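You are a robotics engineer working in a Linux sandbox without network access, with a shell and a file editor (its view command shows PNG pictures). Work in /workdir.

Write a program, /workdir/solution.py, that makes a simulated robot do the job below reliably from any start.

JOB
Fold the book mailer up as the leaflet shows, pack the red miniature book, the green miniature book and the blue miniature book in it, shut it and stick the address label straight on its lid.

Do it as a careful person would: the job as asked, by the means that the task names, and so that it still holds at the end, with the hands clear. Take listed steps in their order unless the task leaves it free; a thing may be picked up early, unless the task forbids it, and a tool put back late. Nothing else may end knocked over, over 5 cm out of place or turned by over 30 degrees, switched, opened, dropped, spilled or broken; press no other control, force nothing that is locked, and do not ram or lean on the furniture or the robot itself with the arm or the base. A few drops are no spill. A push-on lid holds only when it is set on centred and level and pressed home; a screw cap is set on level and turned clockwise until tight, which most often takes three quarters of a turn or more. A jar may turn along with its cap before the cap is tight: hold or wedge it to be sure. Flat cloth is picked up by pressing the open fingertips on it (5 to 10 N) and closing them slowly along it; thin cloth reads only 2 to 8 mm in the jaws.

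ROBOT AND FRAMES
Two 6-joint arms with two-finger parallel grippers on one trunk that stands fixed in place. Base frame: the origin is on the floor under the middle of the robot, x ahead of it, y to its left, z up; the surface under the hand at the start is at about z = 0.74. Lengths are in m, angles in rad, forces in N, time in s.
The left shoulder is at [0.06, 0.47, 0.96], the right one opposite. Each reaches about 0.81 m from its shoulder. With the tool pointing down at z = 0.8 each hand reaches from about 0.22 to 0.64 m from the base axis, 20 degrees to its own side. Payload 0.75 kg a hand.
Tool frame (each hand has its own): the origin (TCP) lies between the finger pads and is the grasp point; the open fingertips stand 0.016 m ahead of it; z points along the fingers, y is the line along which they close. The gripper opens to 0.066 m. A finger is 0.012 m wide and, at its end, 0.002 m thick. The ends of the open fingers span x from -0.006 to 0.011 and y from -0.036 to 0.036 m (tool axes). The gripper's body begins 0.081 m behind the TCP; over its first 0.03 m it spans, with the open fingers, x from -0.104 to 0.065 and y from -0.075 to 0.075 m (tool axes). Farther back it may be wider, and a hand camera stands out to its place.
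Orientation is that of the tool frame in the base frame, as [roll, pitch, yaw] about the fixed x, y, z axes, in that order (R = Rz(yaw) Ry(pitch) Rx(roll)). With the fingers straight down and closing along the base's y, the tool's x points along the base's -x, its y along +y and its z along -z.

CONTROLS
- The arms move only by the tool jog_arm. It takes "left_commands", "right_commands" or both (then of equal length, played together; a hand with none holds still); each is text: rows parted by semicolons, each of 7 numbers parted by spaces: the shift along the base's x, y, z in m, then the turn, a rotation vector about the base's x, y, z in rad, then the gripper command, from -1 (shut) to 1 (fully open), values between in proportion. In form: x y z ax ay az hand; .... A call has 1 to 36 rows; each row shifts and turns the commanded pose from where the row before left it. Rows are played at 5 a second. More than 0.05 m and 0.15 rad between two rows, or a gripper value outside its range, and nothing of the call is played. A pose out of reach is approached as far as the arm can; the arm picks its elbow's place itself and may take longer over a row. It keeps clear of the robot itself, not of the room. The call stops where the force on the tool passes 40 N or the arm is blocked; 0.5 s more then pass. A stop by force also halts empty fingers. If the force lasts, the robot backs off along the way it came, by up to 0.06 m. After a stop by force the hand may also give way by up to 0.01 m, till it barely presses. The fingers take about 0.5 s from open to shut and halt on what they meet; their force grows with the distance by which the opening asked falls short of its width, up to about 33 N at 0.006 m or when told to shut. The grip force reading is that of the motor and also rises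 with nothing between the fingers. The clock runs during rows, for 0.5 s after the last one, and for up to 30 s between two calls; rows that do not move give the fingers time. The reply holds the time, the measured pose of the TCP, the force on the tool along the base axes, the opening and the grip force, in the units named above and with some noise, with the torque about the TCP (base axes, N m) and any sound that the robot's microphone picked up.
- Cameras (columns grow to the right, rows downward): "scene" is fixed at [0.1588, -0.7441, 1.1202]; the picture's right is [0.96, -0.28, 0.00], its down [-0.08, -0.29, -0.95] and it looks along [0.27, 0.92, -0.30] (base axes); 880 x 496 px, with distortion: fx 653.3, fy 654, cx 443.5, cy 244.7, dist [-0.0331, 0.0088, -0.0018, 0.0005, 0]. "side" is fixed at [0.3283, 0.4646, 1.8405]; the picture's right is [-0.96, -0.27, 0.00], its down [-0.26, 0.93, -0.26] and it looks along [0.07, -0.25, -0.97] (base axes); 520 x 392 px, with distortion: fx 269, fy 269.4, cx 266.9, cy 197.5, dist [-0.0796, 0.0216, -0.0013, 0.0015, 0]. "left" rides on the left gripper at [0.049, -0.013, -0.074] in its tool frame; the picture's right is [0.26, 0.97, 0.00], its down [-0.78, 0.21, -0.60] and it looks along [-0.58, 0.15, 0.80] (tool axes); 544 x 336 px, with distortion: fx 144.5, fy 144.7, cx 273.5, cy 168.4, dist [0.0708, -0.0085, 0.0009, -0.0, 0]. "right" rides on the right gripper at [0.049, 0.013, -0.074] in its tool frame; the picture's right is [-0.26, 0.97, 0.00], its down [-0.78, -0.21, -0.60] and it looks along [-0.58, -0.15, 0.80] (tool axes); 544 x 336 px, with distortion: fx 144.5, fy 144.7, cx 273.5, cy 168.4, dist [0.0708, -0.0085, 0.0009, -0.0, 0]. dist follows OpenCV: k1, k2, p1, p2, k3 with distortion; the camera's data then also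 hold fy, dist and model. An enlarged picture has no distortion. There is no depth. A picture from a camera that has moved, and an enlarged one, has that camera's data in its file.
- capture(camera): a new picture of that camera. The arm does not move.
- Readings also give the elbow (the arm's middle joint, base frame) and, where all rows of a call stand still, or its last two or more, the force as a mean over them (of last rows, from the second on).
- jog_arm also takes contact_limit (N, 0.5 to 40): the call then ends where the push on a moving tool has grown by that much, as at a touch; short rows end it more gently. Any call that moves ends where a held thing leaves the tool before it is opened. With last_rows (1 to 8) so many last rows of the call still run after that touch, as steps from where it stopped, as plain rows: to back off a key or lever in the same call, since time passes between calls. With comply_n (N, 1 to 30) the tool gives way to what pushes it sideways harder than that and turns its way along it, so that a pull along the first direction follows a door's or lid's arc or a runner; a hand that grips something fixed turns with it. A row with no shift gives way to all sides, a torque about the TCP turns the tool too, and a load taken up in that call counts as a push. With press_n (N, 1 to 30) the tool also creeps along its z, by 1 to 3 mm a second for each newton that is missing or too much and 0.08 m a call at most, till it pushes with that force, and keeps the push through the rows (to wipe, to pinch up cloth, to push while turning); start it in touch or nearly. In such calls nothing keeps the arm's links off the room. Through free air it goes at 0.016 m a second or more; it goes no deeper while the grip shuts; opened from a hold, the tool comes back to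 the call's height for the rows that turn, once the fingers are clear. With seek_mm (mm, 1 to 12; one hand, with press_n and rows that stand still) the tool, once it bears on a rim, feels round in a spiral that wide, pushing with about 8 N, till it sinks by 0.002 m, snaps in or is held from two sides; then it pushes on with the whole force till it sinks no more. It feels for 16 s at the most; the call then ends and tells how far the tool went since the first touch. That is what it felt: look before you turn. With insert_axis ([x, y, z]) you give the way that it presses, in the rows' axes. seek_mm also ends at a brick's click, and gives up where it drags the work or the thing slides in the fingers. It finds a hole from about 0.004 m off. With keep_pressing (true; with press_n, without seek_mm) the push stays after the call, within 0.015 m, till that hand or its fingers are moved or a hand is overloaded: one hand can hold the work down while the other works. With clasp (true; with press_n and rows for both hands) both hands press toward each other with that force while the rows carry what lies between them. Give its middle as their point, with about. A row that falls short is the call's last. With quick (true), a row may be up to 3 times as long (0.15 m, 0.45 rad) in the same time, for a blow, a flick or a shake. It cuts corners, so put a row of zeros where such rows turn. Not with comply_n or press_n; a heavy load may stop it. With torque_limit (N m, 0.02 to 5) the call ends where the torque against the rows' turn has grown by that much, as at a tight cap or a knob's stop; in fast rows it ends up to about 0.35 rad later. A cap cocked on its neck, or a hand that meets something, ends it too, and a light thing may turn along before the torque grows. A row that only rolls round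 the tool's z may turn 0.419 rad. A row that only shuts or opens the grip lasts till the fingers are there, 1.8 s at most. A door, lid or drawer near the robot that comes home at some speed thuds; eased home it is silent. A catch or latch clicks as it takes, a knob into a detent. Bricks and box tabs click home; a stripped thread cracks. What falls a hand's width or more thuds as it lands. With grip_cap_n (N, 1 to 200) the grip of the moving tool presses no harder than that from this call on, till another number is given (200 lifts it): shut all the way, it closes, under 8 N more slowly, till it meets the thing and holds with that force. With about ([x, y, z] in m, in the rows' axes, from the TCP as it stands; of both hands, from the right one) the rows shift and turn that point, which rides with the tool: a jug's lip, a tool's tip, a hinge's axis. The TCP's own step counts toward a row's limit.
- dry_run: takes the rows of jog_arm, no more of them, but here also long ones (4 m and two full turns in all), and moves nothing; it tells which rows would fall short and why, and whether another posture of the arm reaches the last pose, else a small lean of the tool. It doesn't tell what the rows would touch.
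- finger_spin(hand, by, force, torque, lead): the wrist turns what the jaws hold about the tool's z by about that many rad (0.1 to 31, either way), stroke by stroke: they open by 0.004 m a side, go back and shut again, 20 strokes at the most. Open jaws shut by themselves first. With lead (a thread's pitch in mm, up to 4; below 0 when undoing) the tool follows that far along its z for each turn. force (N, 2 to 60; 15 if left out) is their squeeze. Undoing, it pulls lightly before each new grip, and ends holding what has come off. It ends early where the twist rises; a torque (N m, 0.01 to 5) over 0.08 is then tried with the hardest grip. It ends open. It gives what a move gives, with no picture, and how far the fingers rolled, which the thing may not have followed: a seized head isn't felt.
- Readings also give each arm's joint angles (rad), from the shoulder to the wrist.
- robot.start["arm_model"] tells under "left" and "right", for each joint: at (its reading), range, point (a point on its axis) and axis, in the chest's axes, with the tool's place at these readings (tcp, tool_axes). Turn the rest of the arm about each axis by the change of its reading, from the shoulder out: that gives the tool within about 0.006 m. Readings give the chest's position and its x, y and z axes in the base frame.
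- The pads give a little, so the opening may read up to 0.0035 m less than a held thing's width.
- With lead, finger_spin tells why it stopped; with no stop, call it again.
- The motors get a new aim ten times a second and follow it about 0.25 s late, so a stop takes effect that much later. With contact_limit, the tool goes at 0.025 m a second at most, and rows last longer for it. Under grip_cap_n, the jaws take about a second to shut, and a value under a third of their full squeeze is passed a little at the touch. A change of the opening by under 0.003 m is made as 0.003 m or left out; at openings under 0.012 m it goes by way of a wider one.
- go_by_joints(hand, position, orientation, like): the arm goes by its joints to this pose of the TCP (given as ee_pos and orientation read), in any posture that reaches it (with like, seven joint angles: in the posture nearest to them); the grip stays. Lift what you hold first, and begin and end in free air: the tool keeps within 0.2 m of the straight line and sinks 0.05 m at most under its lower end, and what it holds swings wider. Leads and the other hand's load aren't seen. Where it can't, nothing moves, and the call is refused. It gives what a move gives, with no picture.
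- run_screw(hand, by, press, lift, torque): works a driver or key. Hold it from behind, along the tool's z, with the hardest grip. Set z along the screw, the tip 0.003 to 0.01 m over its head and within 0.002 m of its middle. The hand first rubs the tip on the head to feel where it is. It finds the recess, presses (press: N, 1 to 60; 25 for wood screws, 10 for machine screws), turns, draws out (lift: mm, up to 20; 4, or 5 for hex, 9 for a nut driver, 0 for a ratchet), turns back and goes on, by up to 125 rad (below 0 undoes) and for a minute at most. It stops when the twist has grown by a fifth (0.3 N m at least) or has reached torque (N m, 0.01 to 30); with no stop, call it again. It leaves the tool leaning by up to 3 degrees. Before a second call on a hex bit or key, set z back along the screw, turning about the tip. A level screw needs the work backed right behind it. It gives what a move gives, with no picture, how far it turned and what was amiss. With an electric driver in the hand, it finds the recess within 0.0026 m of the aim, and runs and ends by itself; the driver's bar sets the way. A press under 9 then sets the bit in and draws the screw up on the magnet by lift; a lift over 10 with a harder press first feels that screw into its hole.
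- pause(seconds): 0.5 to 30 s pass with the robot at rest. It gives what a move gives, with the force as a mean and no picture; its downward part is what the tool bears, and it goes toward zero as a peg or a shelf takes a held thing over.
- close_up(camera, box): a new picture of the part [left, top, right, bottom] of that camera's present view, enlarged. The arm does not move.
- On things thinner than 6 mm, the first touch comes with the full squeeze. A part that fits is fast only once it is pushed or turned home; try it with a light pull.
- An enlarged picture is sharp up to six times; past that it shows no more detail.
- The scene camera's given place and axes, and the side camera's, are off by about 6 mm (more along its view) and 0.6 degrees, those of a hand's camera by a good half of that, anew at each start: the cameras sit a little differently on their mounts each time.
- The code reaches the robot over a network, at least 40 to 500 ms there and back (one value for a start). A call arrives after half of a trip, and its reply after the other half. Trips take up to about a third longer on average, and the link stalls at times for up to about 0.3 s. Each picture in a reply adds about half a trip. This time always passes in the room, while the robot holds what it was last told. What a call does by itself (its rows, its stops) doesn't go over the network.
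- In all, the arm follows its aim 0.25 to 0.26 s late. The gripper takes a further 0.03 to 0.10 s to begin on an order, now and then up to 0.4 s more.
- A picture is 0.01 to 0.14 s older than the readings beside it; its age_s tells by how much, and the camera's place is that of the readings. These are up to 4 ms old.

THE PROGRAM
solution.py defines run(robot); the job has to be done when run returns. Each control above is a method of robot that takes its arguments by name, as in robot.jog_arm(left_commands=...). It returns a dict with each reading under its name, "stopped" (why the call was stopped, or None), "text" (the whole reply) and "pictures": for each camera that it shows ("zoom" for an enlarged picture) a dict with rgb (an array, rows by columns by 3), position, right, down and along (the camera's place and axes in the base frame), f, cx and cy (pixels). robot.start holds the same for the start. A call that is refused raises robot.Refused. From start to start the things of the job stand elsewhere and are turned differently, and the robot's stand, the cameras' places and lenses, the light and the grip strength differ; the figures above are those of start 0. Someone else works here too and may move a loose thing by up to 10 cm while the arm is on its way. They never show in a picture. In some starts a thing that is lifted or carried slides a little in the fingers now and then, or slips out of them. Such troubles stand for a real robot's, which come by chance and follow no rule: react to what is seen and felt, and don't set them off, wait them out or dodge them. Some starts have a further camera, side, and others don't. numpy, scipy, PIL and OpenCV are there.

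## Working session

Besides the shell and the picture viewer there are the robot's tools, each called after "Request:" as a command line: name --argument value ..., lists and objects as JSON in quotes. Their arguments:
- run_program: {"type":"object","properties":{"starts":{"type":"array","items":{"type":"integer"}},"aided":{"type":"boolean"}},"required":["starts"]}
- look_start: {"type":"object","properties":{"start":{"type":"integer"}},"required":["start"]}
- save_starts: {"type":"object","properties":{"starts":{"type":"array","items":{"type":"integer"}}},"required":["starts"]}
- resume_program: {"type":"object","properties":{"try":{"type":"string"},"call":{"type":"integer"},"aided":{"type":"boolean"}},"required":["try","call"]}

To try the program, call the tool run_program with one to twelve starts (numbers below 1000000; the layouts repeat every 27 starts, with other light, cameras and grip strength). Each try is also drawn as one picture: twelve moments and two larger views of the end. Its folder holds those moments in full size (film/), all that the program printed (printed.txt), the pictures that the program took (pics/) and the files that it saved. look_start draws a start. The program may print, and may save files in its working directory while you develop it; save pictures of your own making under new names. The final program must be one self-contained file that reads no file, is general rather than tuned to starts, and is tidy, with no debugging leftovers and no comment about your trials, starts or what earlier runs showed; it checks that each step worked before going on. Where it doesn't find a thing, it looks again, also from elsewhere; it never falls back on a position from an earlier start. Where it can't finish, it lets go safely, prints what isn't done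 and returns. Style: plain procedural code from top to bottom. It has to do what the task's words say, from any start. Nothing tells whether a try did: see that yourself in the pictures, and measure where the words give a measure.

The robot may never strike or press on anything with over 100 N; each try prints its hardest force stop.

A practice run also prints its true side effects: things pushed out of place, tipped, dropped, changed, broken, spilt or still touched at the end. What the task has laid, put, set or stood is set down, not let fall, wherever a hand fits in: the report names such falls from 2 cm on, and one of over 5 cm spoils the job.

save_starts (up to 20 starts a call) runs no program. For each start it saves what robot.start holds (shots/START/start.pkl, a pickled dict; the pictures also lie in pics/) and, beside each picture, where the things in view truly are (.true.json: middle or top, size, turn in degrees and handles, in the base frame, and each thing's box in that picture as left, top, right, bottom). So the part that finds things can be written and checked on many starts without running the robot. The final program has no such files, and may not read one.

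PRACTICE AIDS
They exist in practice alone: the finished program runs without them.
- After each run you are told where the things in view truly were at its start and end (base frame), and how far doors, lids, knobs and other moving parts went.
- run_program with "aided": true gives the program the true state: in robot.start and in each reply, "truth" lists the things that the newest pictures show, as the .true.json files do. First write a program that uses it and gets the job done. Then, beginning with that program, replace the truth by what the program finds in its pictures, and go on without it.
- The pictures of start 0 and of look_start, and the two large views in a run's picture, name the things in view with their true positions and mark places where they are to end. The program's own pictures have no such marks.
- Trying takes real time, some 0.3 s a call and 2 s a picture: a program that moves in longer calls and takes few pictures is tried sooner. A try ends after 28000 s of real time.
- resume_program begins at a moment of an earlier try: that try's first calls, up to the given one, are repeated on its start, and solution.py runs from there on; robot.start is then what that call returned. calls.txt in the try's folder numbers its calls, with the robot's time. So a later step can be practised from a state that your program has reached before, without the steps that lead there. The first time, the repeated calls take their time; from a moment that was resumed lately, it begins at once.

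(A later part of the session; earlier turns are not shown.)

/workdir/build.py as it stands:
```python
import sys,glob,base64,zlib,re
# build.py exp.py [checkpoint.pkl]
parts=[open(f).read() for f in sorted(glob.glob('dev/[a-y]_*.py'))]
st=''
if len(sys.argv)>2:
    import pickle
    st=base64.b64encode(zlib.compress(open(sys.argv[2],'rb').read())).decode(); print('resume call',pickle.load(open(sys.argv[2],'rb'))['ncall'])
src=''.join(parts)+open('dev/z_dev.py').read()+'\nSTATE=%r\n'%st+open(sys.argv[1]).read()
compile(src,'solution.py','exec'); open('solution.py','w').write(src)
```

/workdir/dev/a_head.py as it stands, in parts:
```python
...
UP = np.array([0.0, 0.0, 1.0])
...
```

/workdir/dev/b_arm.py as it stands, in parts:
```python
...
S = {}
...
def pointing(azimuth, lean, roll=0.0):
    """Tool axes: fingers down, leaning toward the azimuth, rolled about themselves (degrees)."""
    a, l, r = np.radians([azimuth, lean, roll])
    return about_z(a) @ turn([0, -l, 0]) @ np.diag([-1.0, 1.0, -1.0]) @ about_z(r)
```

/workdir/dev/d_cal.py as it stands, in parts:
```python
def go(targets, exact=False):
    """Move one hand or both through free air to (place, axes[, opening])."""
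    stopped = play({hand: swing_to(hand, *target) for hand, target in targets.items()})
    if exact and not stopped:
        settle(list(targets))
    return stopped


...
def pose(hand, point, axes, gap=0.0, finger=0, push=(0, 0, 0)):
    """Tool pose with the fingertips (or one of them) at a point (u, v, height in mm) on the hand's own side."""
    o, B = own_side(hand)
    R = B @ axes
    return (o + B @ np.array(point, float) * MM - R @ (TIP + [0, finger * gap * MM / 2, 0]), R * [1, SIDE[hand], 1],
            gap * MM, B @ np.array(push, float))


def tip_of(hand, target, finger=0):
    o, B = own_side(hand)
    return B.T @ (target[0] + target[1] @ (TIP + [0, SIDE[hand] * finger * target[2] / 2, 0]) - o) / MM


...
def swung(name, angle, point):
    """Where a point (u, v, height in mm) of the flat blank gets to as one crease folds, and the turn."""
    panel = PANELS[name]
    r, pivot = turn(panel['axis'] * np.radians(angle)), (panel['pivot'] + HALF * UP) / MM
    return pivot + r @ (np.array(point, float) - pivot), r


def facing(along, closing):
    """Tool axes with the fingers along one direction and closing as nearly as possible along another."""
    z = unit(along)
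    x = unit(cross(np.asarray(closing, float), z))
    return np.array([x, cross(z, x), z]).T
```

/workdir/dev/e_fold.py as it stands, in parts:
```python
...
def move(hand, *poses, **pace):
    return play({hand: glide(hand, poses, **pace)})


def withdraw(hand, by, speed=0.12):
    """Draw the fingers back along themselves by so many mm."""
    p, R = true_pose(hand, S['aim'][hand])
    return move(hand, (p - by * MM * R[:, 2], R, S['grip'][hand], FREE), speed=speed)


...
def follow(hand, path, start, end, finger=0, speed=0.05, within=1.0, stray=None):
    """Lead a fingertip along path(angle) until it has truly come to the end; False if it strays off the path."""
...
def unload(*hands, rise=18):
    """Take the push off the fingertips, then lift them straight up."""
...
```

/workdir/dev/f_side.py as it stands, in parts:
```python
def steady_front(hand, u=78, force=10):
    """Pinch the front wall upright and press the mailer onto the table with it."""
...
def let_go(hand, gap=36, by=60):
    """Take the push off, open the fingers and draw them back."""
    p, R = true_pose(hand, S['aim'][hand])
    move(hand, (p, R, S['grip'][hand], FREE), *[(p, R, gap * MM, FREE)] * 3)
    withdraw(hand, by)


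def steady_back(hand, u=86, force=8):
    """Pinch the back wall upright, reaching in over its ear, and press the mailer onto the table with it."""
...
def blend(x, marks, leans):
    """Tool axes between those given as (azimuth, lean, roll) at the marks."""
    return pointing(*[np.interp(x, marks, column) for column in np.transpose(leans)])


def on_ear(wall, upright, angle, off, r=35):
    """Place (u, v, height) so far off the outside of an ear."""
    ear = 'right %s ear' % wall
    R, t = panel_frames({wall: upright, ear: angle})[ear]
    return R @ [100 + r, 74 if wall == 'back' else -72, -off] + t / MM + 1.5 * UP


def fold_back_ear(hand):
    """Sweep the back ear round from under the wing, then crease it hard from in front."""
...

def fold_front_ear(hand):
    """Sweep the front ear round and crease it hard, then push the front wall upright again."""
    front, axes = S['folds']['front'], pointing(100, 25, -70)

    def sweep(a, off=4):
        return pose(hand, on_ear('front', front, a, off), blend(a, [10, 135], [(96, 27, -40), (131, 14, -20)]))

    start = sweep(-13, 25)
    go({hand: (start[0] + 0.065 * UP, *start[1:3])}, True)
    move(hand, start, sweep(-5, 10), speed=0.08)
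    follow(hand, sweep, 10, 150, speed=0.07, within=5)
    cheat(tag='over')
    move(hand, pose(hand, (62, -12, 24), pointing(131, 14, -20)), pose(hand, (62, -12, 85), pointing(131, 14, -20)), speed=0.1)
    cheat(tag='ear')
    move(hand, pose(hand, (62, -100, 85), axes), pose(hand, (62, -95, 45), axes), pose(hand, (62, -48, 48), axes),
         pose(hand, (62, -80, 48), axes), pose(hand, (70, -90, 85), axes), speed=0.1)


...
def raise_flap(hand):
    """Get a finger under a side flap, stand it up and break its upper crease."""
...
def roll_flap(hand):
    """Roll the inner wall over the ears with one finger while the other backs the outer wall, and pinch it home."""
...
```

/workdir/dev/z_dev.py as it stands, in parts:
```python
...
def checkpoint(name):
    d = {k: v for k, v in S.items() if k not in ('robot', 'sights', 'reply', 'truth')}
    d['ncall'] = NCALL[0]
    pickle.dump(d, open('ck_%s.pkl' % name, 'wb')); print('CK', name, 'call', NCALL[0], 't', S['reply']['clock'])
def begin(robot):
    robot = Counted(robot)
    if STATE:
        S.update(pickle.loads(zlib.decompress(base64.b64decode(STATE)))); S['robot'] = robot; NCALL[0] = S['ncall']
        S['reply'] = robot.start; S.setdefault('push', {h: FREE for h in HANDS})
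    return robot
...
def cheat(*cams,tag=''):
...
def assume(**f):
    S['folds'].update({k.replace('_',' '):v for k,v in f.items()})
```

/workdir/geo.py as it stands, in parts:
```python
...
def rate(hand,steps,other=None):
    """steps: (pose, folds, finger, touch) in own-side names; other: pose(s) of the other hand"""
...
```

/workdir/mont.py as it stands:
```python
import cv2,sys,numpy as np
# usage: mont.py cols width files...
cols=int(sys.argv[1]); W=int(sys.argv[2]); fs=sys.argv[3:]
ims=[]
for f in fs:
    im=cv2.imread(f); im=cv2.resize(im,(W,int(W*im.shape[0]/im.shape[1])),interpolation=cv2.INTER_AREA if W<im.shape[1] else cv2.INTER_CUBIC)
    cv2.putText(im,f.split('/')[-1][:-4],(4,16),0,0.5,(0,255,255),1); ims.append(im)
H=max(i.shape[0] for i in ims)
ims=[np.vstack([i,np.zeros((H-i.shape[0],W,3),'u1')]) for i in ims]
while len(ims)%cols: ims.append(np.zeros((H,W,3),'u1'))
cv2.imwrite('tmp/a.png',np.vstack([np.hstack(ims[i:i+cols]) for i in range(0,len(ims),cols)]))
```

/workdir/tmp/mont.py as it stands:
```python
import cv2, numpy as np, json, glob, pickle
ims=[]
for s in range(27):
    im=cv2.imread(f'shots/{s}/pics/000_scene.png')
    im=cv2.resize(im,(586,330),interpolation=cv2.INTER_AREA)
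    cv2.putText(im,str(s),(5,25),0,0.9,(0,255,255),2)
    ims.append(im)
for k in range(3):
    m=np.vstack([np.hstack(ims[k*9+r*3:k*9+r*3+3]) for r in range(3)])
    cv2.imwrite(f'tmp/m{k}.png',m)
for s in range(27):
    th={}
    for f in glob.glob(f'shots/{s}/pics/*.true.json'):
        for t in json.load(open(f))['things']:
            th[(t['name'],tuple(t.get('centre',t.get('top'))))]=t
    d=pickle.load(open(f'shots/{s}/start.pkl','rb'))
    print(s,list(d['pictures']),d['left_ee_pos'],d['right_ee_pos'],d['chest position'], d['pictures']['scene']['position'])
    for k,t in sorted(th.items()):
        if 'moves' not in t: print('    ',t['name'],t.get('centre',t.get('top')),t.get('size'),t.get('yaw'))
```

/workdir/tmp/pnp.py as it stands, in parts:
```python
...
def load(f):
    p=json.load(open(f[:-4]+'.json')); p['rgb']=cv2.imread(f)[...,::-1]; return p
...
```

```bash
cd /workdir && python3 mont.py 3 600 runs/040_start15/pics/{148,156,160,164,167,179,181,184,191}_zoom.png
```

```text
(no output)
```

View /workdir/tmp/a.png

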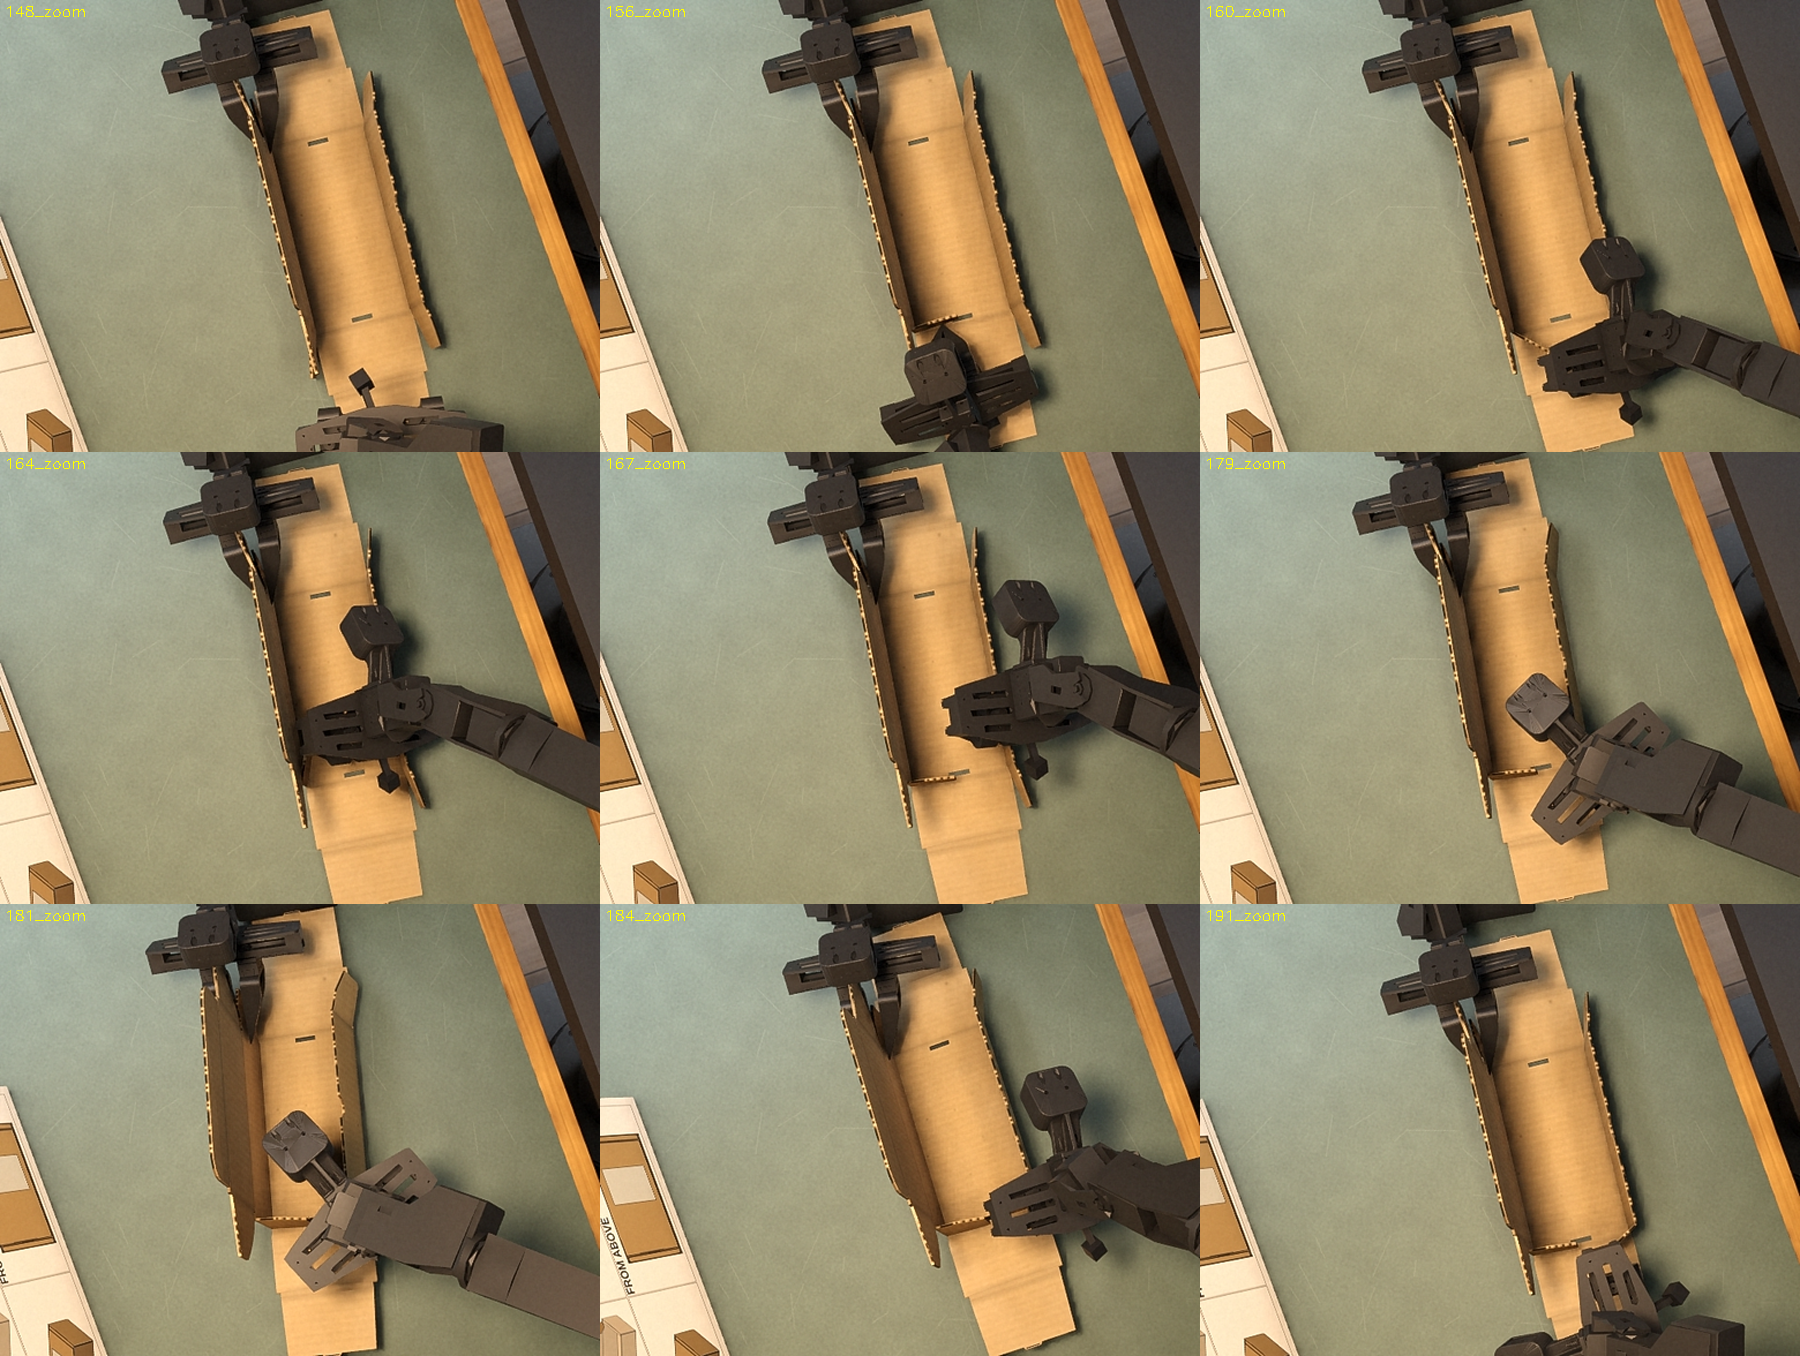

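```bash
cd /workdir && ls runs/037_start15 | head -30; cat runs/037_start15/printed.txt | head -40; cat exp/e17.py exp/e18.py | head -80; grep -n "def fold_ear" -A32 runs/037_start15/*.py | head -60
```

```text
calls.txt
ck_ears.pkl
ck_left.pkl
ck_raised.pkl
film
film.png
pics
printed.txt
shots.pkl
solution.py
  pinched B=81 F=90 LBE=-14 LFE=-13 RBE=-14 RFE=-13 RW=-17 | [425.1  36.9 -95.4]
0.002 23.0
  over B=70 F=90 LBE=52 LFE=-13 LW=36 RBE=-14 RFE=-9 RW=-17 | [ 433.4   30.9 -100.1]
  back ear B=70 F=90 LBE=52 LFE=-13 LW=36 RBE=-14 RFE=-9 RW=-17 | [432.9  31.2 -99.8]
  over B=70 F=88 LBE=52 LFE=172 LW=36 RBE=-14 RFE=-9 RW=-17 | [426.9  36.3 -94.7]
  front ear B=70 F=89 LBE=52 LFE=93 LW=36 RBE=-14 RFE=-9 RW=-17 | [426.9  36.5 -94.7]
CK ears call 134 t 242.2
  scooped B=70 F=89 LBE=52 LFE=93 LI=9 LO=19 LT=10 LW=36 RBE=-14 RFE=-9 RW=-17 | [426.9  36.5 -94.7]
  let go B=71 F=89 LBE=52 LFE=93 LO=3 LW=36 RBE=-14 RFE=-9 RW=-17 | [426.9  36.6 -94.8]
  bent B=66 F=89 LBE=90 LFE=93 LI=18 LO=90 LT=56 LW=36 L=-2 RBE=-14 RFE=-9 RW=-17 | [428.4  35.2 -95.6]
  raised B=66 F=89 LBE=90 LFE=93 LI=5 LO=43 LT=27 LW=36 RBE=-13 RFE=-9 RW=-17 | [428.3  35.1 -95.6]
CK raised call 148 t 270.1
  60 B=67 F=89 LBE=89 LFE=93 LI=12 LO=88 LT=50 LW=36 L=-3 RBE=-13 RFE=-9 RW=-17 | [428.5  35.3 -95.7]
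  90 B=67 F=89 LBE=89 LFE=93 LI=20 LO=88 LT=74 LW=36 L=-3 RBE=-13 RFE=-9 RW=-17 | [428.4  35.3 -95.7]
     gap 0.0618 0.06398605121179354 [ 50.6 -21.3  66.8]
  150 B=66 F=89 LBE=88 LFE=93 LI=74 LO=88 LT=73 LW=36 L=-3 RBE=-13 RFE=-9 RW=-17 | [428.7  34.9 -95.9]
     gap 0.0346 0.03397447459119485 [ 72.8 -18.6  30.4]
stopped: stopped in row 2 (left hand): the held thing left the tool; the commanded pose is now the measured one
  168 B=66 F=90 LBE=89 LFE=89 LI=97 LO=89 LT=68 LW=36 L=-3 RBE=-13 RFE=-9 RW=-17 | [429.1  34.7 -96.1]
     gap 0.0203 0.020473763024934973 [ 85.5 -19.1  25.2]
stopped: stopped in row 2 (left hand): the held thing left the tool; the commanded pose is now the measured one
  180 B=66 F=90 LBE=90 LFE=90 LI=113 LO=90 LT=67 LW=36 L=-3 RBE=-13 RFE=-9 RW=-17 | [429.8  34.2 -96.4]
     gap 0.009 0.011026860878892908 [ 94.9 -18.4  25.3]
  pinched B=65 F=90 LBE=90 LFE=90 LI=118 LO=90 LT=61 LW=36 L=-3 RBE=-12 RFE=-9 RW=-17 | [430.4  33.7 -96.3] [ 0.4 -0.2 -6.7]
     gap 0.0089
   misfit 4.735552438781099
  rolled B=68 F=90 LBE=66 LFE=90 LI=67 LO=48 LT=40 LW=36 L=-2 RBE=-12 RFE=-9 RW=-17 | [429.3  34.5 -96. ] [-2.7 -4.1 -0.7]
CK left call 166 t 296.5
def run(robot):
    robot=begin(robot)
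    raise_front('left'); cheat(tag='front'); checkpoint('front')
    crease_back('right'); checkpoint('walls')
def run(robot):
    robot=begin(robot)
    crease_back('right'); checkpoint('walls')
816:def fold_ear(hand, wall, leans):
817-    """Sweep one ear round with the shut fingers, far enough for it to stay square to its wall."""
818-    ear, way = 'right %s ear' % wall, 1 if wall == 'back' else -1
819-    upright = S['folds'][wall]
820-
821-    def path(a, off=4, rise=0):
822-        R, t = panel_frames({wall: upright, ear: a})[ear]
823-        x = R @ [135, way * 71.5, -off] + t / MM + [0, 0, 1.5 + rise]
824-        return pose(hand, x, blend(a, [10, 75, 135], leans))
825-
826-    start = path(-13, 25)
827-    go({hand: (start[0] - 0.05 * start[1][:, 2], *start[1:3])}, True)
828-    move(hand, start, path(-5, 10), speed=0.08)
829-    follow(hand, path, 10, 145, speed=0.06, within=5)
830-    cheat(tag='over')
831-    move(hand, path(125, 8), path(125, 25), path(125, 25, 60), speed=0.08)
832-
833-
834-def on_inner(raised, bend, d):
835-    """Place (u, height) on the outside of the inner wall, d mm from its crease."""
836-    R, t = panel_frames({'right outer': raised, 'right top': min(bend, 90), 'right inner': max(0, bend - 90)})['right inner']
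837-    return (R @ [173.1 + d, 0, -2] + t / MM + 1.5 * UP)[[0, 2]]
838-
839-
840-def raise_flap(hand):
841-    """Get a finger under a side flap, stand it up and break its upper crease."""
842-    v, steep = -28, pointing(180, 14, 90)
843-    outer = lower_finger(steep)
844-
845-    def at(u, height, lean=28, gap=66):
846-        return pose(hand, (u, v, height), pointing(180, lean, 90), gap, outer)
847-
848-    go({hand: at(242, 90, 14, 36)[:3]})
```

```bash
cd /workdir && python3 - <<'E'
import re
s=open('dev/f_side.py').read()
a=s.index('def fold_front_ear'); b=s.index('def on_inner')
s=s[:a]+'''def fold_front_ear(hand):
    """Sweep the front ear round and crease it hard."""

    def sweep(a, off=4, rise=0):
        return pose(hand, on_ear('front', 90, a, off) + rise * UP, blend(a, [10, 75, 135], [(96, 27, -20), (110, 20, 0), (131, 14, 38)]))

    start = sweep(-13, 25)
    go({hand: (start[0] - 0.05 * start[1][:, 2], *start[1:3])}, True)
    move(hand, start, sweep(-5, 10), speed=0.08)
    follow(hand, sweep, 10, 145, speed=0.06, within=5)
    cheat(tag='over')
    move(hand, sweep(125, 8), sweep(125, 25), sweep(125, 25, 60), speed=0.08)


'''+s[b:]
open('dev/f_side.py','w').write(s)
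E
cat > exp/e21.py <<'E'
def run(robot):
    robot=begin(robot)
    steady_front('right'); assume(front=90); unload('left',rise=80); cheat(tag='pinched')
    fold_front_ear('left'); assume(left_front_ear=90); cheat(tag='front ear')
    go({'left':pose('left',(170,-40,110),pointing(130,20,0))[:3]})
    let_go('right'); cheat(tag='free'); checkpoint('fe')
    go({'right':pose('right',(170,0,120),pointing(180,30,0),56)[:3]})
    steady_back('right'); assume(back=90); cheat('right',tag='pinched'); checkpoint('held')
    fold_back_ear('left'); assume(left_back_ear=88); cheat(tag='back ear'); checkpoint('ears')
    raise_flap('left'); cheat(tag='raised'); checkpoint('raised')
    roll_flap('left'); checkpoint('left')
E
python3 build.py exp/e21.py runs/036_start15/ck_walls.pkl && python3 mock.py -q
```

```text
resume call 105
7 follow:656 24 card left 1 left wing
22 follow:656 12 card left -1 front
time 107.20000000000002
```

Request:
resume_program --try "runs/036_start15" --call 105 --aided true

```text
start 15: the program crashed; ended at 254 s after 38 calls; force stops 0; side effects: parcel back is still touched; parcel right dust is still touched; parcel right back ear is still touched; picture: runs/041_start15/film.png
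truly, at the start (base frame, m): book mailer middle [0.338, 0.037, 0.741], turned -91.0 degrees; miniature book middle [0.586, 0.341, 0.76], turned 4.0 degrees; book mailer inside top [0.342, 0.036, 0.743], turned -91.0 degrees; miniature book middle [0.572, 0.448, 0.76], turned 7.0 degrees; miniature book middle [0.559, 0.555, 0.76], turned 10.0 degrees; address label middle [0.358, -0.263, 0.815], turned -94.0 degrees; book mailer back wall middle [0.422, 0.036, 0.741], turned to -0.0 degrees (shut 90.0, open 0.0); book mailer right outer wall middle [0.337, -0.098, 0.741], turned to -0.0 degrees (shut 90.0, open 0.0); book mailer front wall middle [0.256, 0.037, 0.741], turned to 0.0 degrees (shut 90.0, open 0.0); book mailer right back ear middle [0.419, -0.087, 0.741], turned to 0.0 degrees (shut 90.0, open 0.0); book mailer right front ear middle [0.256, -0.085, 0.741], turned to -0.0 degrees (shut 90.0, open 0.0); book mailer right wall top middle [0.337, -0.133, 0.741], turned to -0.0 degrees (shut 90.0, open 0.0); book mailer lid middle [0.503, 0.035, 0.741], turned to -0.0 degrees (shut 90.0, open 0.0); book mailer right inner wall middle [0.336, -0.167, 0.741], turned to -0.0 degrees (shut 90.0, open 0.0); book mailer right lid wing middle [0.502, -0.08, 0.741], turned to 0.0 degrees (shut 90.0, open 0.0); book mailer left outer wall middle [0.34, 0.172, 0.741], turned to -0.0 degrees (shut 90.0, open 0.0)
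truly, at the end (base frame, m): book mailer middle [0.444, 0.025, 0.741], turned -99.0 degrees; miniature book middle [0.586, 0.341, 0.76], turned 4.0 degrees; book mailer inside top [0.448, 0.025, 0.743], turned -99.0 degrees; miniature book middle [0.572, 0.448, 0.76], turned 7.0 degrees; miniature book middle [0.559, 0.555, 0.76], turned 10.0 degrees; address label middle [0.351, -0.278, 0.815], turned -96.0 degrees; book mailer right back ear middle [0.478, -0.104, 0.772], turned to -7.6 degrees (shut 90.0, open 0.0); book mailer right lid wing middle [0.479, -0.097, 0.854], turned to -10.3 degrees (shut 90.0, open 0.0); book mailer right outer wall middle [0.422, -0.108, 0.742], turned to 0.1 degrees (shut 90.0, open 0.0); book mailer left lid wing middle [0.512, 0.131, 0.854], turned to 0.1 degrees (shut 90.0, open 0.0); book mailer right wall top middle [0.416, -0.142, 0.742], turned to -0.1 degrees (shut 90.0, open 0.0); book mailer back wall middle [0.495, 0.017, 0.773], turned to 90.6 degrees (shut 90.0, open 0.0); book mailer left back ear middle [0.52, 0.136, 0.772], turned to -13.5 degrees (shut 90.0, open 0.0); book mailer right front ear middle [0.366, -0.086, 0.771], turned to -9.0 degrees (shut 90.0, open 0.0); book mailer lid middle [0.493, 0.017, 0.854], turned to 0.7 degrees (shut 90.0, open 0.0); book mailer right inner wall middle [0.411, -0.176, 0.742], turned to -0.0 degrees (shut 90.0, open 0.0)
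truly, parts that move: book mailer back wall turns from 90 (shut) to 0 (open) degrees: -0 at the start, -0 to 90.6 on the way, 90.6 at the end; book mailer right outer wall turns from 90 (shut) to 0 (open) degrees: -0 at the start, -0 to 0.4 on the way, 0.1 at the end; book mailer front wall turns from 90 (shut) to 0 (open) degrees: 0 at the start, 0 to 94 on the way, 83.2 at the end; book mailer right back ear turns from 90 (shut) to 0 (open) degrees: 0 at the start, -13.5 to 0 on the way, -7.6 at the end; book mailer right front ear turns from 90 (shut) to 0 (open) degrees: -0 at the start, -13.3 to -0 on the way, -9 at the end; book mailer right wall top turns from 90 (shut) to 0 (open) degrees: -0 at the start, -0.1 to 0.1 on the way, -0.1 at the end; book mailer lid turns from 90 (shut) to 0 (open) degrees: -0 at the start, -0 to 0.7 on the way, 0.7 at the end; book mailer right inner wall turns from 90 (shut) to 0 (open) degrees: -0 at the start, -0 to -0 on the way, -0 at the end
  pinched B=83 F=91 LBE=-14 LFE=-13 RBE=-14 RFE=-10 RW=-17 | [421.  38. -95.]
  over B=81 F=93 LBE=-14 LFE=73 RBE=-14 RFE=-8 RW=-17 | [ 442.2   24.7 -104. ]
  front ear B=80 F=88 LBE=-14 LFE=43 RBE=-14 RFE=-7 RW=-17 | [ 446.3   24.1 -100. ]
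  free B=80 F=83 LBE=-14 LFE=43 RBE=-14 RFE=-9 RW=-17 | [443.4  26.8 -98.7]
CK fe call 130 t 229.2
  pinched B=90 F=83 LBE=-14 LFE=43 RBE=-8 RFE=-9 RW=-10 | [444.3  25.2 -99.4] [ 1.7 -1.3 -6.3]
CK held call 139 t 246.3
Traceback (most recent call last):
  File "solution.py", line 1037, in run
    fold_back_ear('left'); assume(left_back_ear=88); cheat(tag='back ear'); checkpoint('ears')
    ~~~~~~~~~~~~~^^^^^^^^
  File "solution.py", line 854, in fold_back_ear
    move(hand, sweep(-13, 25), sweep(-5, 10), *[sweep(a) for a in range(10, 101, 15)], speed=0.08)
    ~~~~^^^^^^^^^^^^^^^^^^^^^^^^^^^^^^^^^^^^^^^^^^^^^^^^^^^^^^^^^^^^^^^^^^^^^^^^^^^^^^^^^^^^^^^^^^
  File "solution.py", line 632, in move
    return play({hand: glide(hand, poses, **pace)})
                       ~~~~~^^^^^^^^^^^^^^^^^^^^^
  File "solution.py", line 243, in glide
    raise Trouble('the %s hand cannot reach %s' % (hand, np.round(p, 3)))
<run_path>.Trouble: the left hand cannot reach [0.6 0.1 0.8]
```

```bash
cd /workdir && ls runs/041_start15/pics; sed -n 106,128p runs/041_start15/calls.txt | cut -c1-260; python3 mont.py 2 800 runs/041_start15/pics/*_zoom.png | head -1
```

```text
138_zoom.json
138_zoom.png
147_zoom.json
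147_zoom.png
160_zoom.json
160_zoom.png
162_zoom.json
162_zoom.png
167_zoom.json
167_zoom.png
176_zoom.json
176_zoom.png
177_right.json
177_right.png
106 187.1 s jog_arm
107 188.3 s jog_arm
108 189.6 s jog_arm
109 191.2 s jog_arm
110 193.7 s jog_arm
111 195.1 s jog_arm
112 197.5 s jog_arm
113 197.9 s close_up
114 202.5 s jog_arm
115 203.8 s jog_arm
116 205.0 s jog_arm
117 206.3 s jog_arm
118 208.4 s jog_arm
119 214.0 s jog_arm
120 216.1 s jog_arm
121 217.2 s jog_arm
122 218.2 s jog_arm
123 219.3 s jog_arm
124 219.6 s close_up
125 222.8 s jog_arm
126 223.2 s close_up
127 225.7 s jog_arm
128 227.8 s jog_arm
```

View /workdir/tmp/a.png

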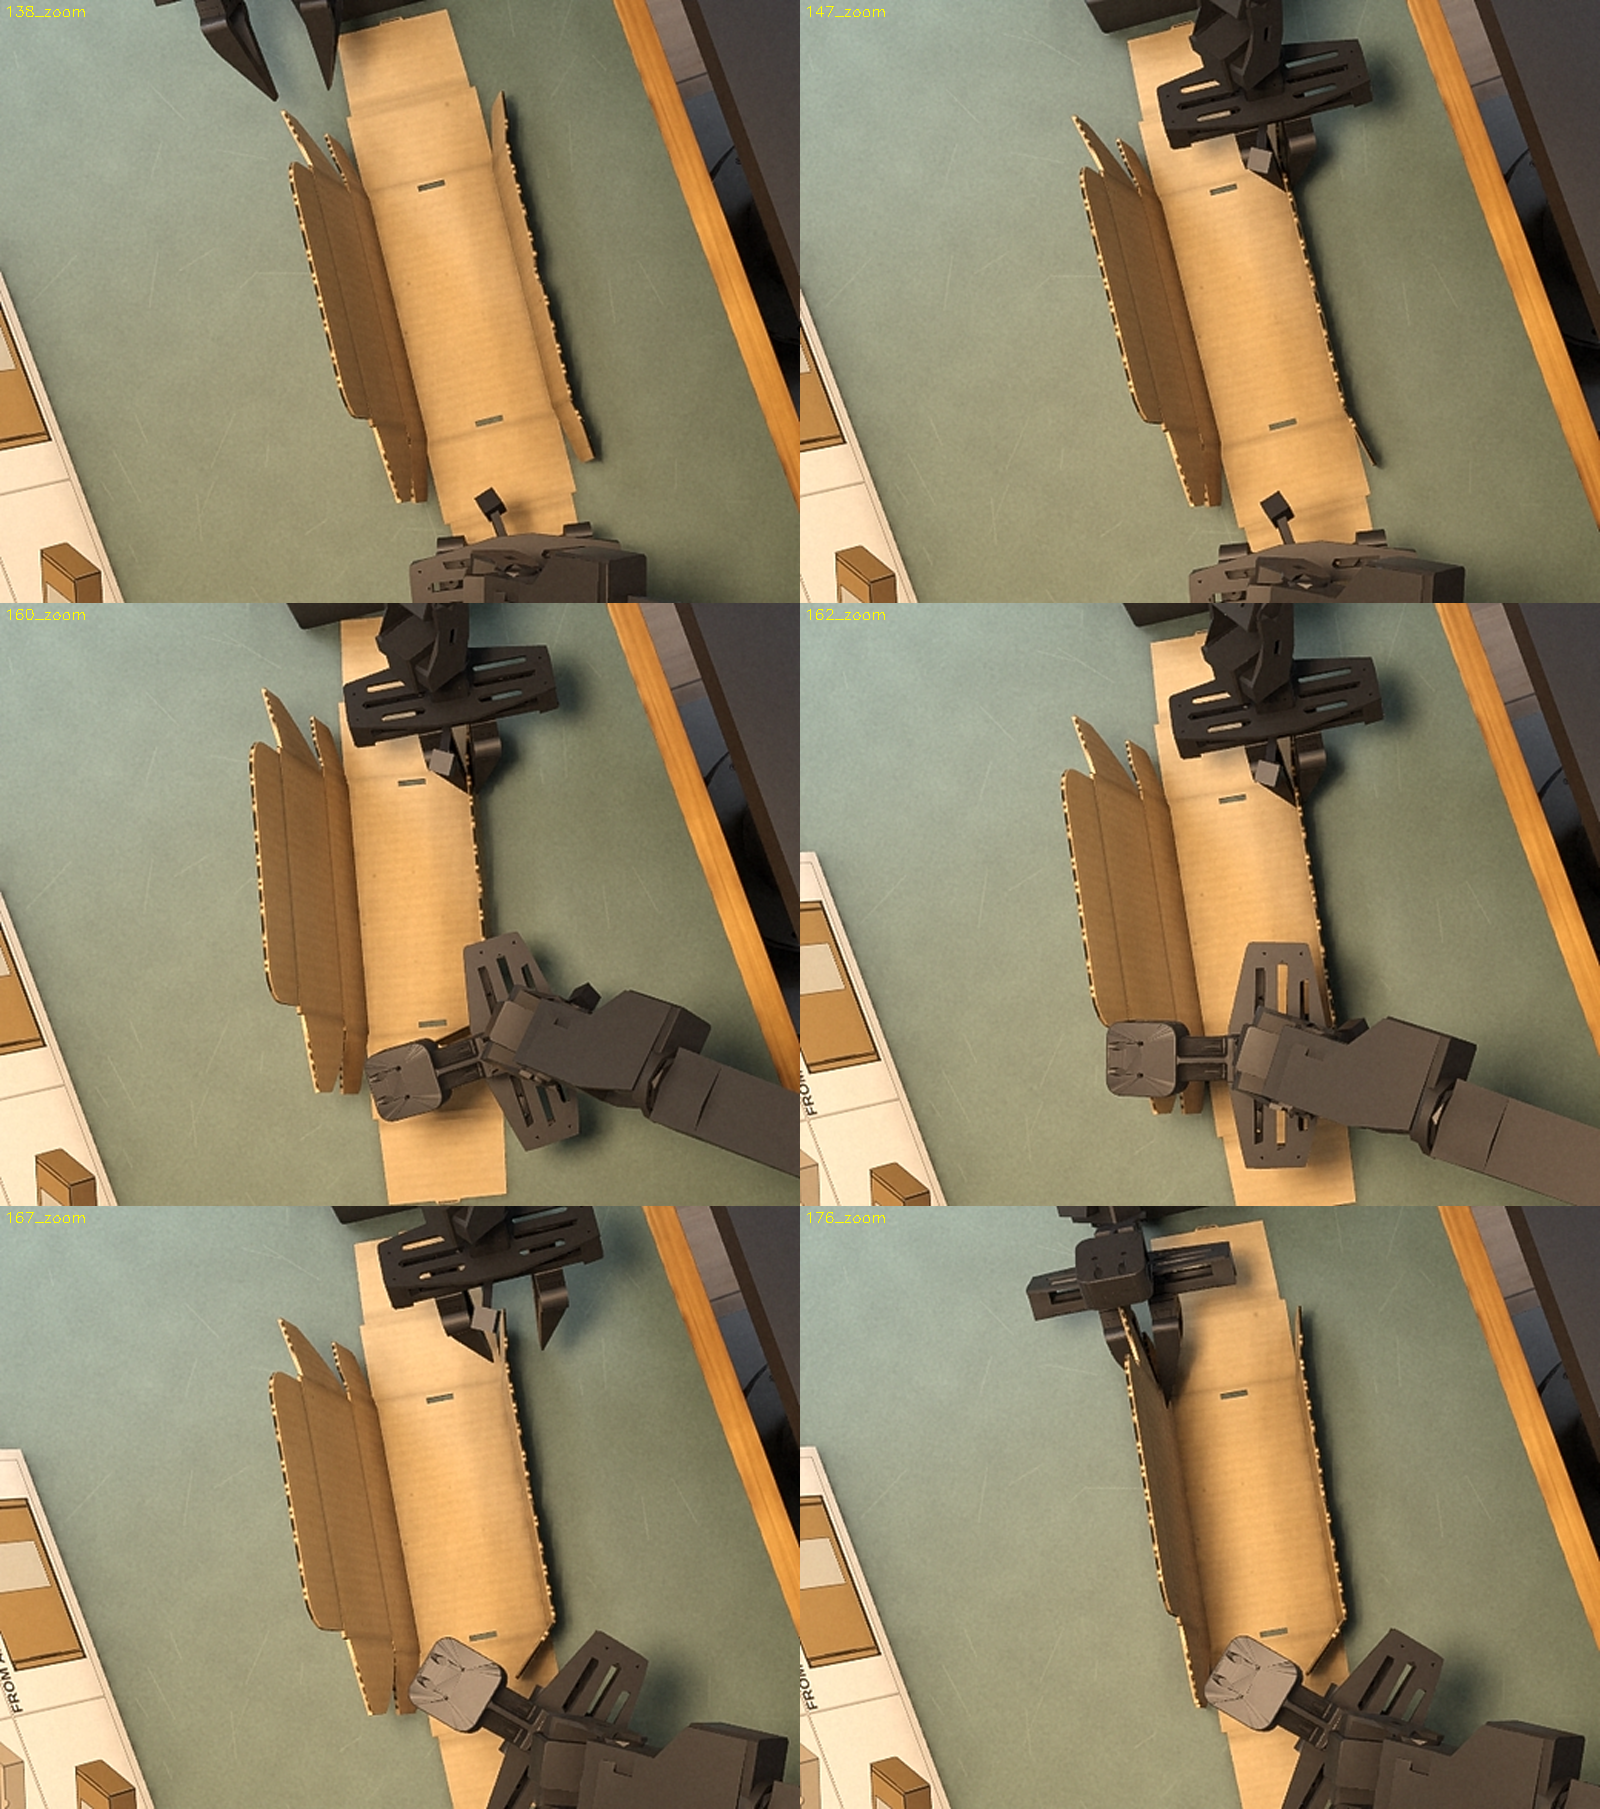

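```bash
cd /workdir && cat lib.py; cat tmp/s6.py | head -60; ls runs/036_start15/film runs/041_start15/film | head -40
```

```text
import glob
for _f in sorted(glob.glob('/workdir/dev/[a-y]_*.py')): exec(compile(open(_f).read(),_f,'exec'))
import pickle
np.set_printoptions(precision=1,suppress=True,linewidth=200)
exec(open('/workdir/geo.py').read())
exec(open('lib.py').read())
S.update(pickle.load(open('runs/008_start15/ck_cal.pkl','rb')))
S['box']=np.array([.425,.045,np.radians(-90)])
OBST.pop('feeder')
def gen(h,u,az,lean,roll):
    A=pointing(az,lean,roll); f=lower_finger(A)
    out=[(pose(h,(u,-95,3),A,66,f),dict(back=37,front=30),f,['front'])]
    for a in (90,148):
        x=swung('front',a,(u,-102,0))[0]; out.append((pose(h,x,A,66,f),dict(back=37,front=a),f,['front']))
    return out


W=(30,94,39,-90)
def genh(h,u,v,az,lean,roll):
    return [(pose(h,(u,v,3),pointing(az,lean,roll)),dict(back=34,front=a),0,[]) for a in (100,146)]
for u,v in ((40,16),(55,16),(70,16),(55,8)):
    x=best(HANDS,lambda h,*x:genh(h,u,v,*x),[(180,235),(15,48),(-100,100)],n=120,other=lambda h:[s[0] for s in gen(h,*W)[1:]],top=2)
    print(reach('right',genh('right',u,v,*x)[0][0]))
runs/036_start15/film:
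00_94s.png
01_100s.png
02_108s.png
03_116s.png
04_123s.png
05_130s.png
06_139s.png
07_147s.png
08_156s.png
09_170s.png
10_180s.png
11_181s.png

runs/041_start15/film:
00_180s.png
01_191s.png
02_191s.png
03_203s.png
04_214s.png
05_214s.png
06_226s.png
07_226s.png
08_238s.png
09_252s.png
10_252s.png
11_254s.png
```

```bash
cd /workdir
python3 - <<'E'
s=open('dev/f_side.py').read()
a=s.index('def on_ear'); b=s.index('def on_inner')
s=s[:a]+'''def fold_ear(hand, wall):
    """Sweep an ear round with one finger, then pinch it flat on its wall with the other."""
    way, lean, height = (1, 57, 30) if wall == 'back' else (-1, 45, 25)
    axes = facing(pointing(180, lean)[:, 2], (0, -1, 0))
    hinge = way * swung('back', S['folds'][wall], (0, 51.5 + height, 0))[0][1]

    def inner_finger(u, v, gap, rise=0):
        return pose(hand, (u, v, height + rise), axes, gap, way)

    def sweep(a, r=34):
        return inner_finger(104 + r * np.cos(np.radians(a)), hinge - way * r * np.sin(np.radians(a)), np.interp(a, [0, 80], [30, 66]))

    go({hand: inner_finger(165, hinge + way * 30, 30, 35)[:3]}, True)
    move(hand, inner_finger(138, hinge + way * 28, 30), *[sweep(a) for a in range(0, 121, 15)], speed=0.08)
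    cheat(tag='swept')
    move(hand, inner_finger(84, way * 25, 36), *[inner_finger(84, way * min(49.5, 54 - gap), gap) for gap in (20, 10, 0, 0, 0)], speed=0.06)
    cheat(tag='pinched'); print('     gap', S['reply'][hand + '_finger_gap'])
    move(hand, *[inner_finger(86, way * (52.5 - gap), gap) for gap in (20, 40, 64, 64)], speed=0.06)
    withdraw(hand, 85)


'''+s[b:]
open('dev/f_side.py','w').write(s)
E
cat > tmp/s8.py <<'E'
exec(open('lib.py').read())
S.update(pickle.load(open('runs/040_start15/ck_held.pkl','rb')))
hand='left'
for wall,way,leans in (('back',1,(50,57,63)),('front',-1,(35,45,55))):
  for lean in leans:
   for height in (22,30):
    axes = facing(pointing(180, lean)[:, 2], (0, -1, 0)); hinge=way*(51.5 if way>0 else 57)
    def inner(u,v,gap,rise=0): return pose(hand,(u,v,height+rise),axes,gap,way)
    F=dict(back=90,front=76); e='right %s ear'%wall
    st=[(inner(165,hinge+way*30,30,35),{**F,e:-13},way,[]),(inner(138,hinge+way*28,30),{**F,e:-13},way,[])]
    for a in range(0,121,15): st.append((inner(104+34*np.cos(np.radians(a)),hinge-way*34*np.sin(np.radians(a)),np.interp(a,[0,80],[30,66])),{**F,e:a+15},way,[e]))
    st.append((inner(84,way*49,8),{'back':90,'front':90,e:172},0,[e,wall,'lid'] if 0 else [e,wall]))
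    st.append((inner(86,way*(52.5-64),64),{'back':90,'front':90,e:93},-way,[wall]))
    print(wall,lean,height,[ '%d %s'%(r[0]*1000,r[1][:-3]) for r in [rate(hand,[s])[0] for s in st] if r[0]<.012], tip_of(hand,st[-2][0],way), tip_of(hand,st[-2][0],-way))
E
python3 tmp/s8.py
```

```text
back 50 22 ['2 f-12/left back ear', '10 mount/left wing', '4 mount/left wing', '-2 mount/left wing', '-8 mount/left wing', '-11 mount/left wing', '-1 plate/left wing'] [84. 49. 22.] [84. 57. 22.]
back 50 30 ['2 f-12/left back ear', '9 mount/left wing', '2 mount/left wing', '-3 mount/left wing', '-5 mount/left wing', '-3 rail/left wing'] [84. 49. 30.] [84. 57. 30.]
back 57 22 ['-2 low cam-board', '5 mount/left wing', '-1 mount/left wing', '-4 mount/left wing', '0 f11/left back ear'] [84. 49. 22.] [84. 57. 22.]
back 57 30 ['2 f-12/left back ear', '9 mount/left wing', '2 mount/left wing', '0 mount/left wing', '0 f11/left back ear'] [84. 49. 30.] [84. 57. 30.]
back 63 22 ['-6 low cam-board', '5 low cam', '5 low cam', '3 cam/left inner', '3 cam/left inner', '2 cam/left inner', '3 cam/left inner', '3 cam/left inner', '2 cam/left inner', '3 cam/left inner', '3 cam/left inner', '0 f11/left back ear'] [84. 49. 22.] [84. 57. 22.]
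back 63 30 ['-4 low cam-board', '11 cam/left inner', '11 cam/left inner', '10 cam/left inner', '10 cam/left inner', '10 cam/left inner', '10 cam/left inner', '9 mount/left wing', '4 f-14/left wing', '0 f11/left back ear'] [84. 49. 30.] [84. 57. 30.]
front 35 22 ['-2 f12/left front ear', '-6 rail/left wing'] [ 84. -49.  22.] [ 84. -57.  22.]
front 35 30 ['0 f12/left front ear', '-6 rail/left wing'] [ 84. -49.  30.] [ 84. -57.  30.]
front 45 22 ['-2 f12/left front ear', '-6 rail/left wing'] [ 84. -49.  22.] [ 84. -57.  22.]
front 45 30 ['0 f12/left front ear', '-6 rail/left wing'] [ 84. -49.  30.] [ 84. -57.  30.]
front 55 22 ['-2 f12/left front ear', '10 roll', '0 f-11/left front ear'] [ 84. -49.  22.] [ 84. -57.  22.]
front 55 30 ['1 f12/left front ear', '0 f-11/left front ear'] [ 84. -49.  30.] [ 84. -57.  30.]
```

```bash
cd /workdir && python3 - <<'E'
s=open('dev/f_side.py').read()
a=s.index('def fold_ear'); b=s.index('def on_inner')
s=s[:a]+'''def fold_ear(hand, wall):
    """Sweep an ear round with one finger, then pinch it flat on its wall with the other."""
    way = 1 if wall == 'back' else -1
    hinge = swung('back', S['folds'][wall], (0, 86, 0))[0][1]

    def inner_finger(u, out, gap, height=35):
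        lean = np.interp(u, [90, 138], [60 if wall == 'back' else 56, 48])
        return pose(hand, (u, way * out, height), facing(pointing(180, lean)[:, 2], (0, -1, 0)), gap, way)

    def sweep(a):
        return inner_finger(104 + 34 * np.cos(np.radians(a)), hinge - 34 * np.sin(np.radians(a)), np.interp(a, [0, 80], [30, 66]))

    go({hand: inner_finger(168, hinge + 35, 30, 70)[:3]}, True)
    move(hand, inner_finger(138, hinge + 33, 30), *[sweep(a) for a in range(0, 121, 15)], speed=0.08)
    cheat(tag='swept')
    move(hand, inner_finger(86, 25, 36), *[inner_finger(86, min(49.5, 54 - gap), gap) for gap in (20, 10, 0, 0, 0)], speed=0.06)
    cheat(tag='pinched'); print('     gap', S['reply'][hand + '_finger_gap'])
    move(hand, *[inner_finger(88, 52.5 - gap, gap) for gap in (20, 40, 56, 56)], speed=0.06)
    withdraw(hand, 85)


'''+s[b:]
open('dev/f_side.py','w').write(s)
E
cat > exp/e21.py <<'E'
def run(robot):
    robot=begin(robot)
    fold_ear('left','back'); assume(left_back_ear=93); cheat(tag='back ear')
    fold_ear('left','front'); assume(left_front_ear=93); cheat(tag='front ear'); checkpoint('ears')
    raise_flap('left'); cheat(tag='raised'); checkpoint('raised')
    roll_flap('left'); checkpoint('left')
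E
python3 build.py exp/e21.py runs/040_start15/ck_held.pkl && python3 mock.py -q -v
```

```text
resume call 115
0 fold_ear:851 27  l[13, 45, 80, 58, 60, -109]
1 fold_ear:852 14  l[20, 49, 89, 81, 56, -127]
2 fold_ear:854 7  l[20, 48, 91, 82, 55, -128]
3 fold_ear:856 4  l[21, 45, 98, 85, 54, -133]
4 withdraw:638 4  l[11, 37, 103, 76, 61, -131]
5 fold_ear:851 7  l[19, 19, 134, 80, 45, -139]
6 fold_ear:852 14  l[27, 35, 119, 94, 48, -144]
7 fold_ear:854 7  l[26, 37, 115, 92, 48, -141]
8 fold_ear:856 4  l[24, 39, 110, 88, 49, -137]
9 withdraw:638 4  l[14, 29, 115, 77, 55, -133]
10 raise_flap:874 16  l[23, 18, 110, 20, 47, 11]
11 raise_flap:875 5  l[23, 28, 112, 24, 35, 5]
12 scoop:676 6  l[24, 30, 111, 25, 34, 5]
13 follow:656 20  l[26, 22, 109, 21, 43, 12]
14 raise_flap:878 9  l[17, 29, 114, 48, 37, -20]
15 raise_flap:880 24  l[34, 29, 102, 62, 40, -10]
16 raise_flap:883 8  l[27, 16, 105, 35, 50, 6]
17 roll_flap:894 26  l[31, 16, 102, 10, 57, -140]
18 roll_flap:895 13  l[37, 27, 99, 26, 43, -159]
19 roll_flap:902 12  l[42, 38, 93, 7, 44, -142]
20 roll_flap:905 3  l[43, 38, 92, 5, 46, -140]
21 roll_flap:905 3  l[43, 38, 92, 5, 46, -140]
22 roll_flap:905 3  l[43, 38, 92, 5, 46, -140]
23 roll_flap:908 4  l[43, 38, 92, 5, 46, -140]
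time 68.0
```

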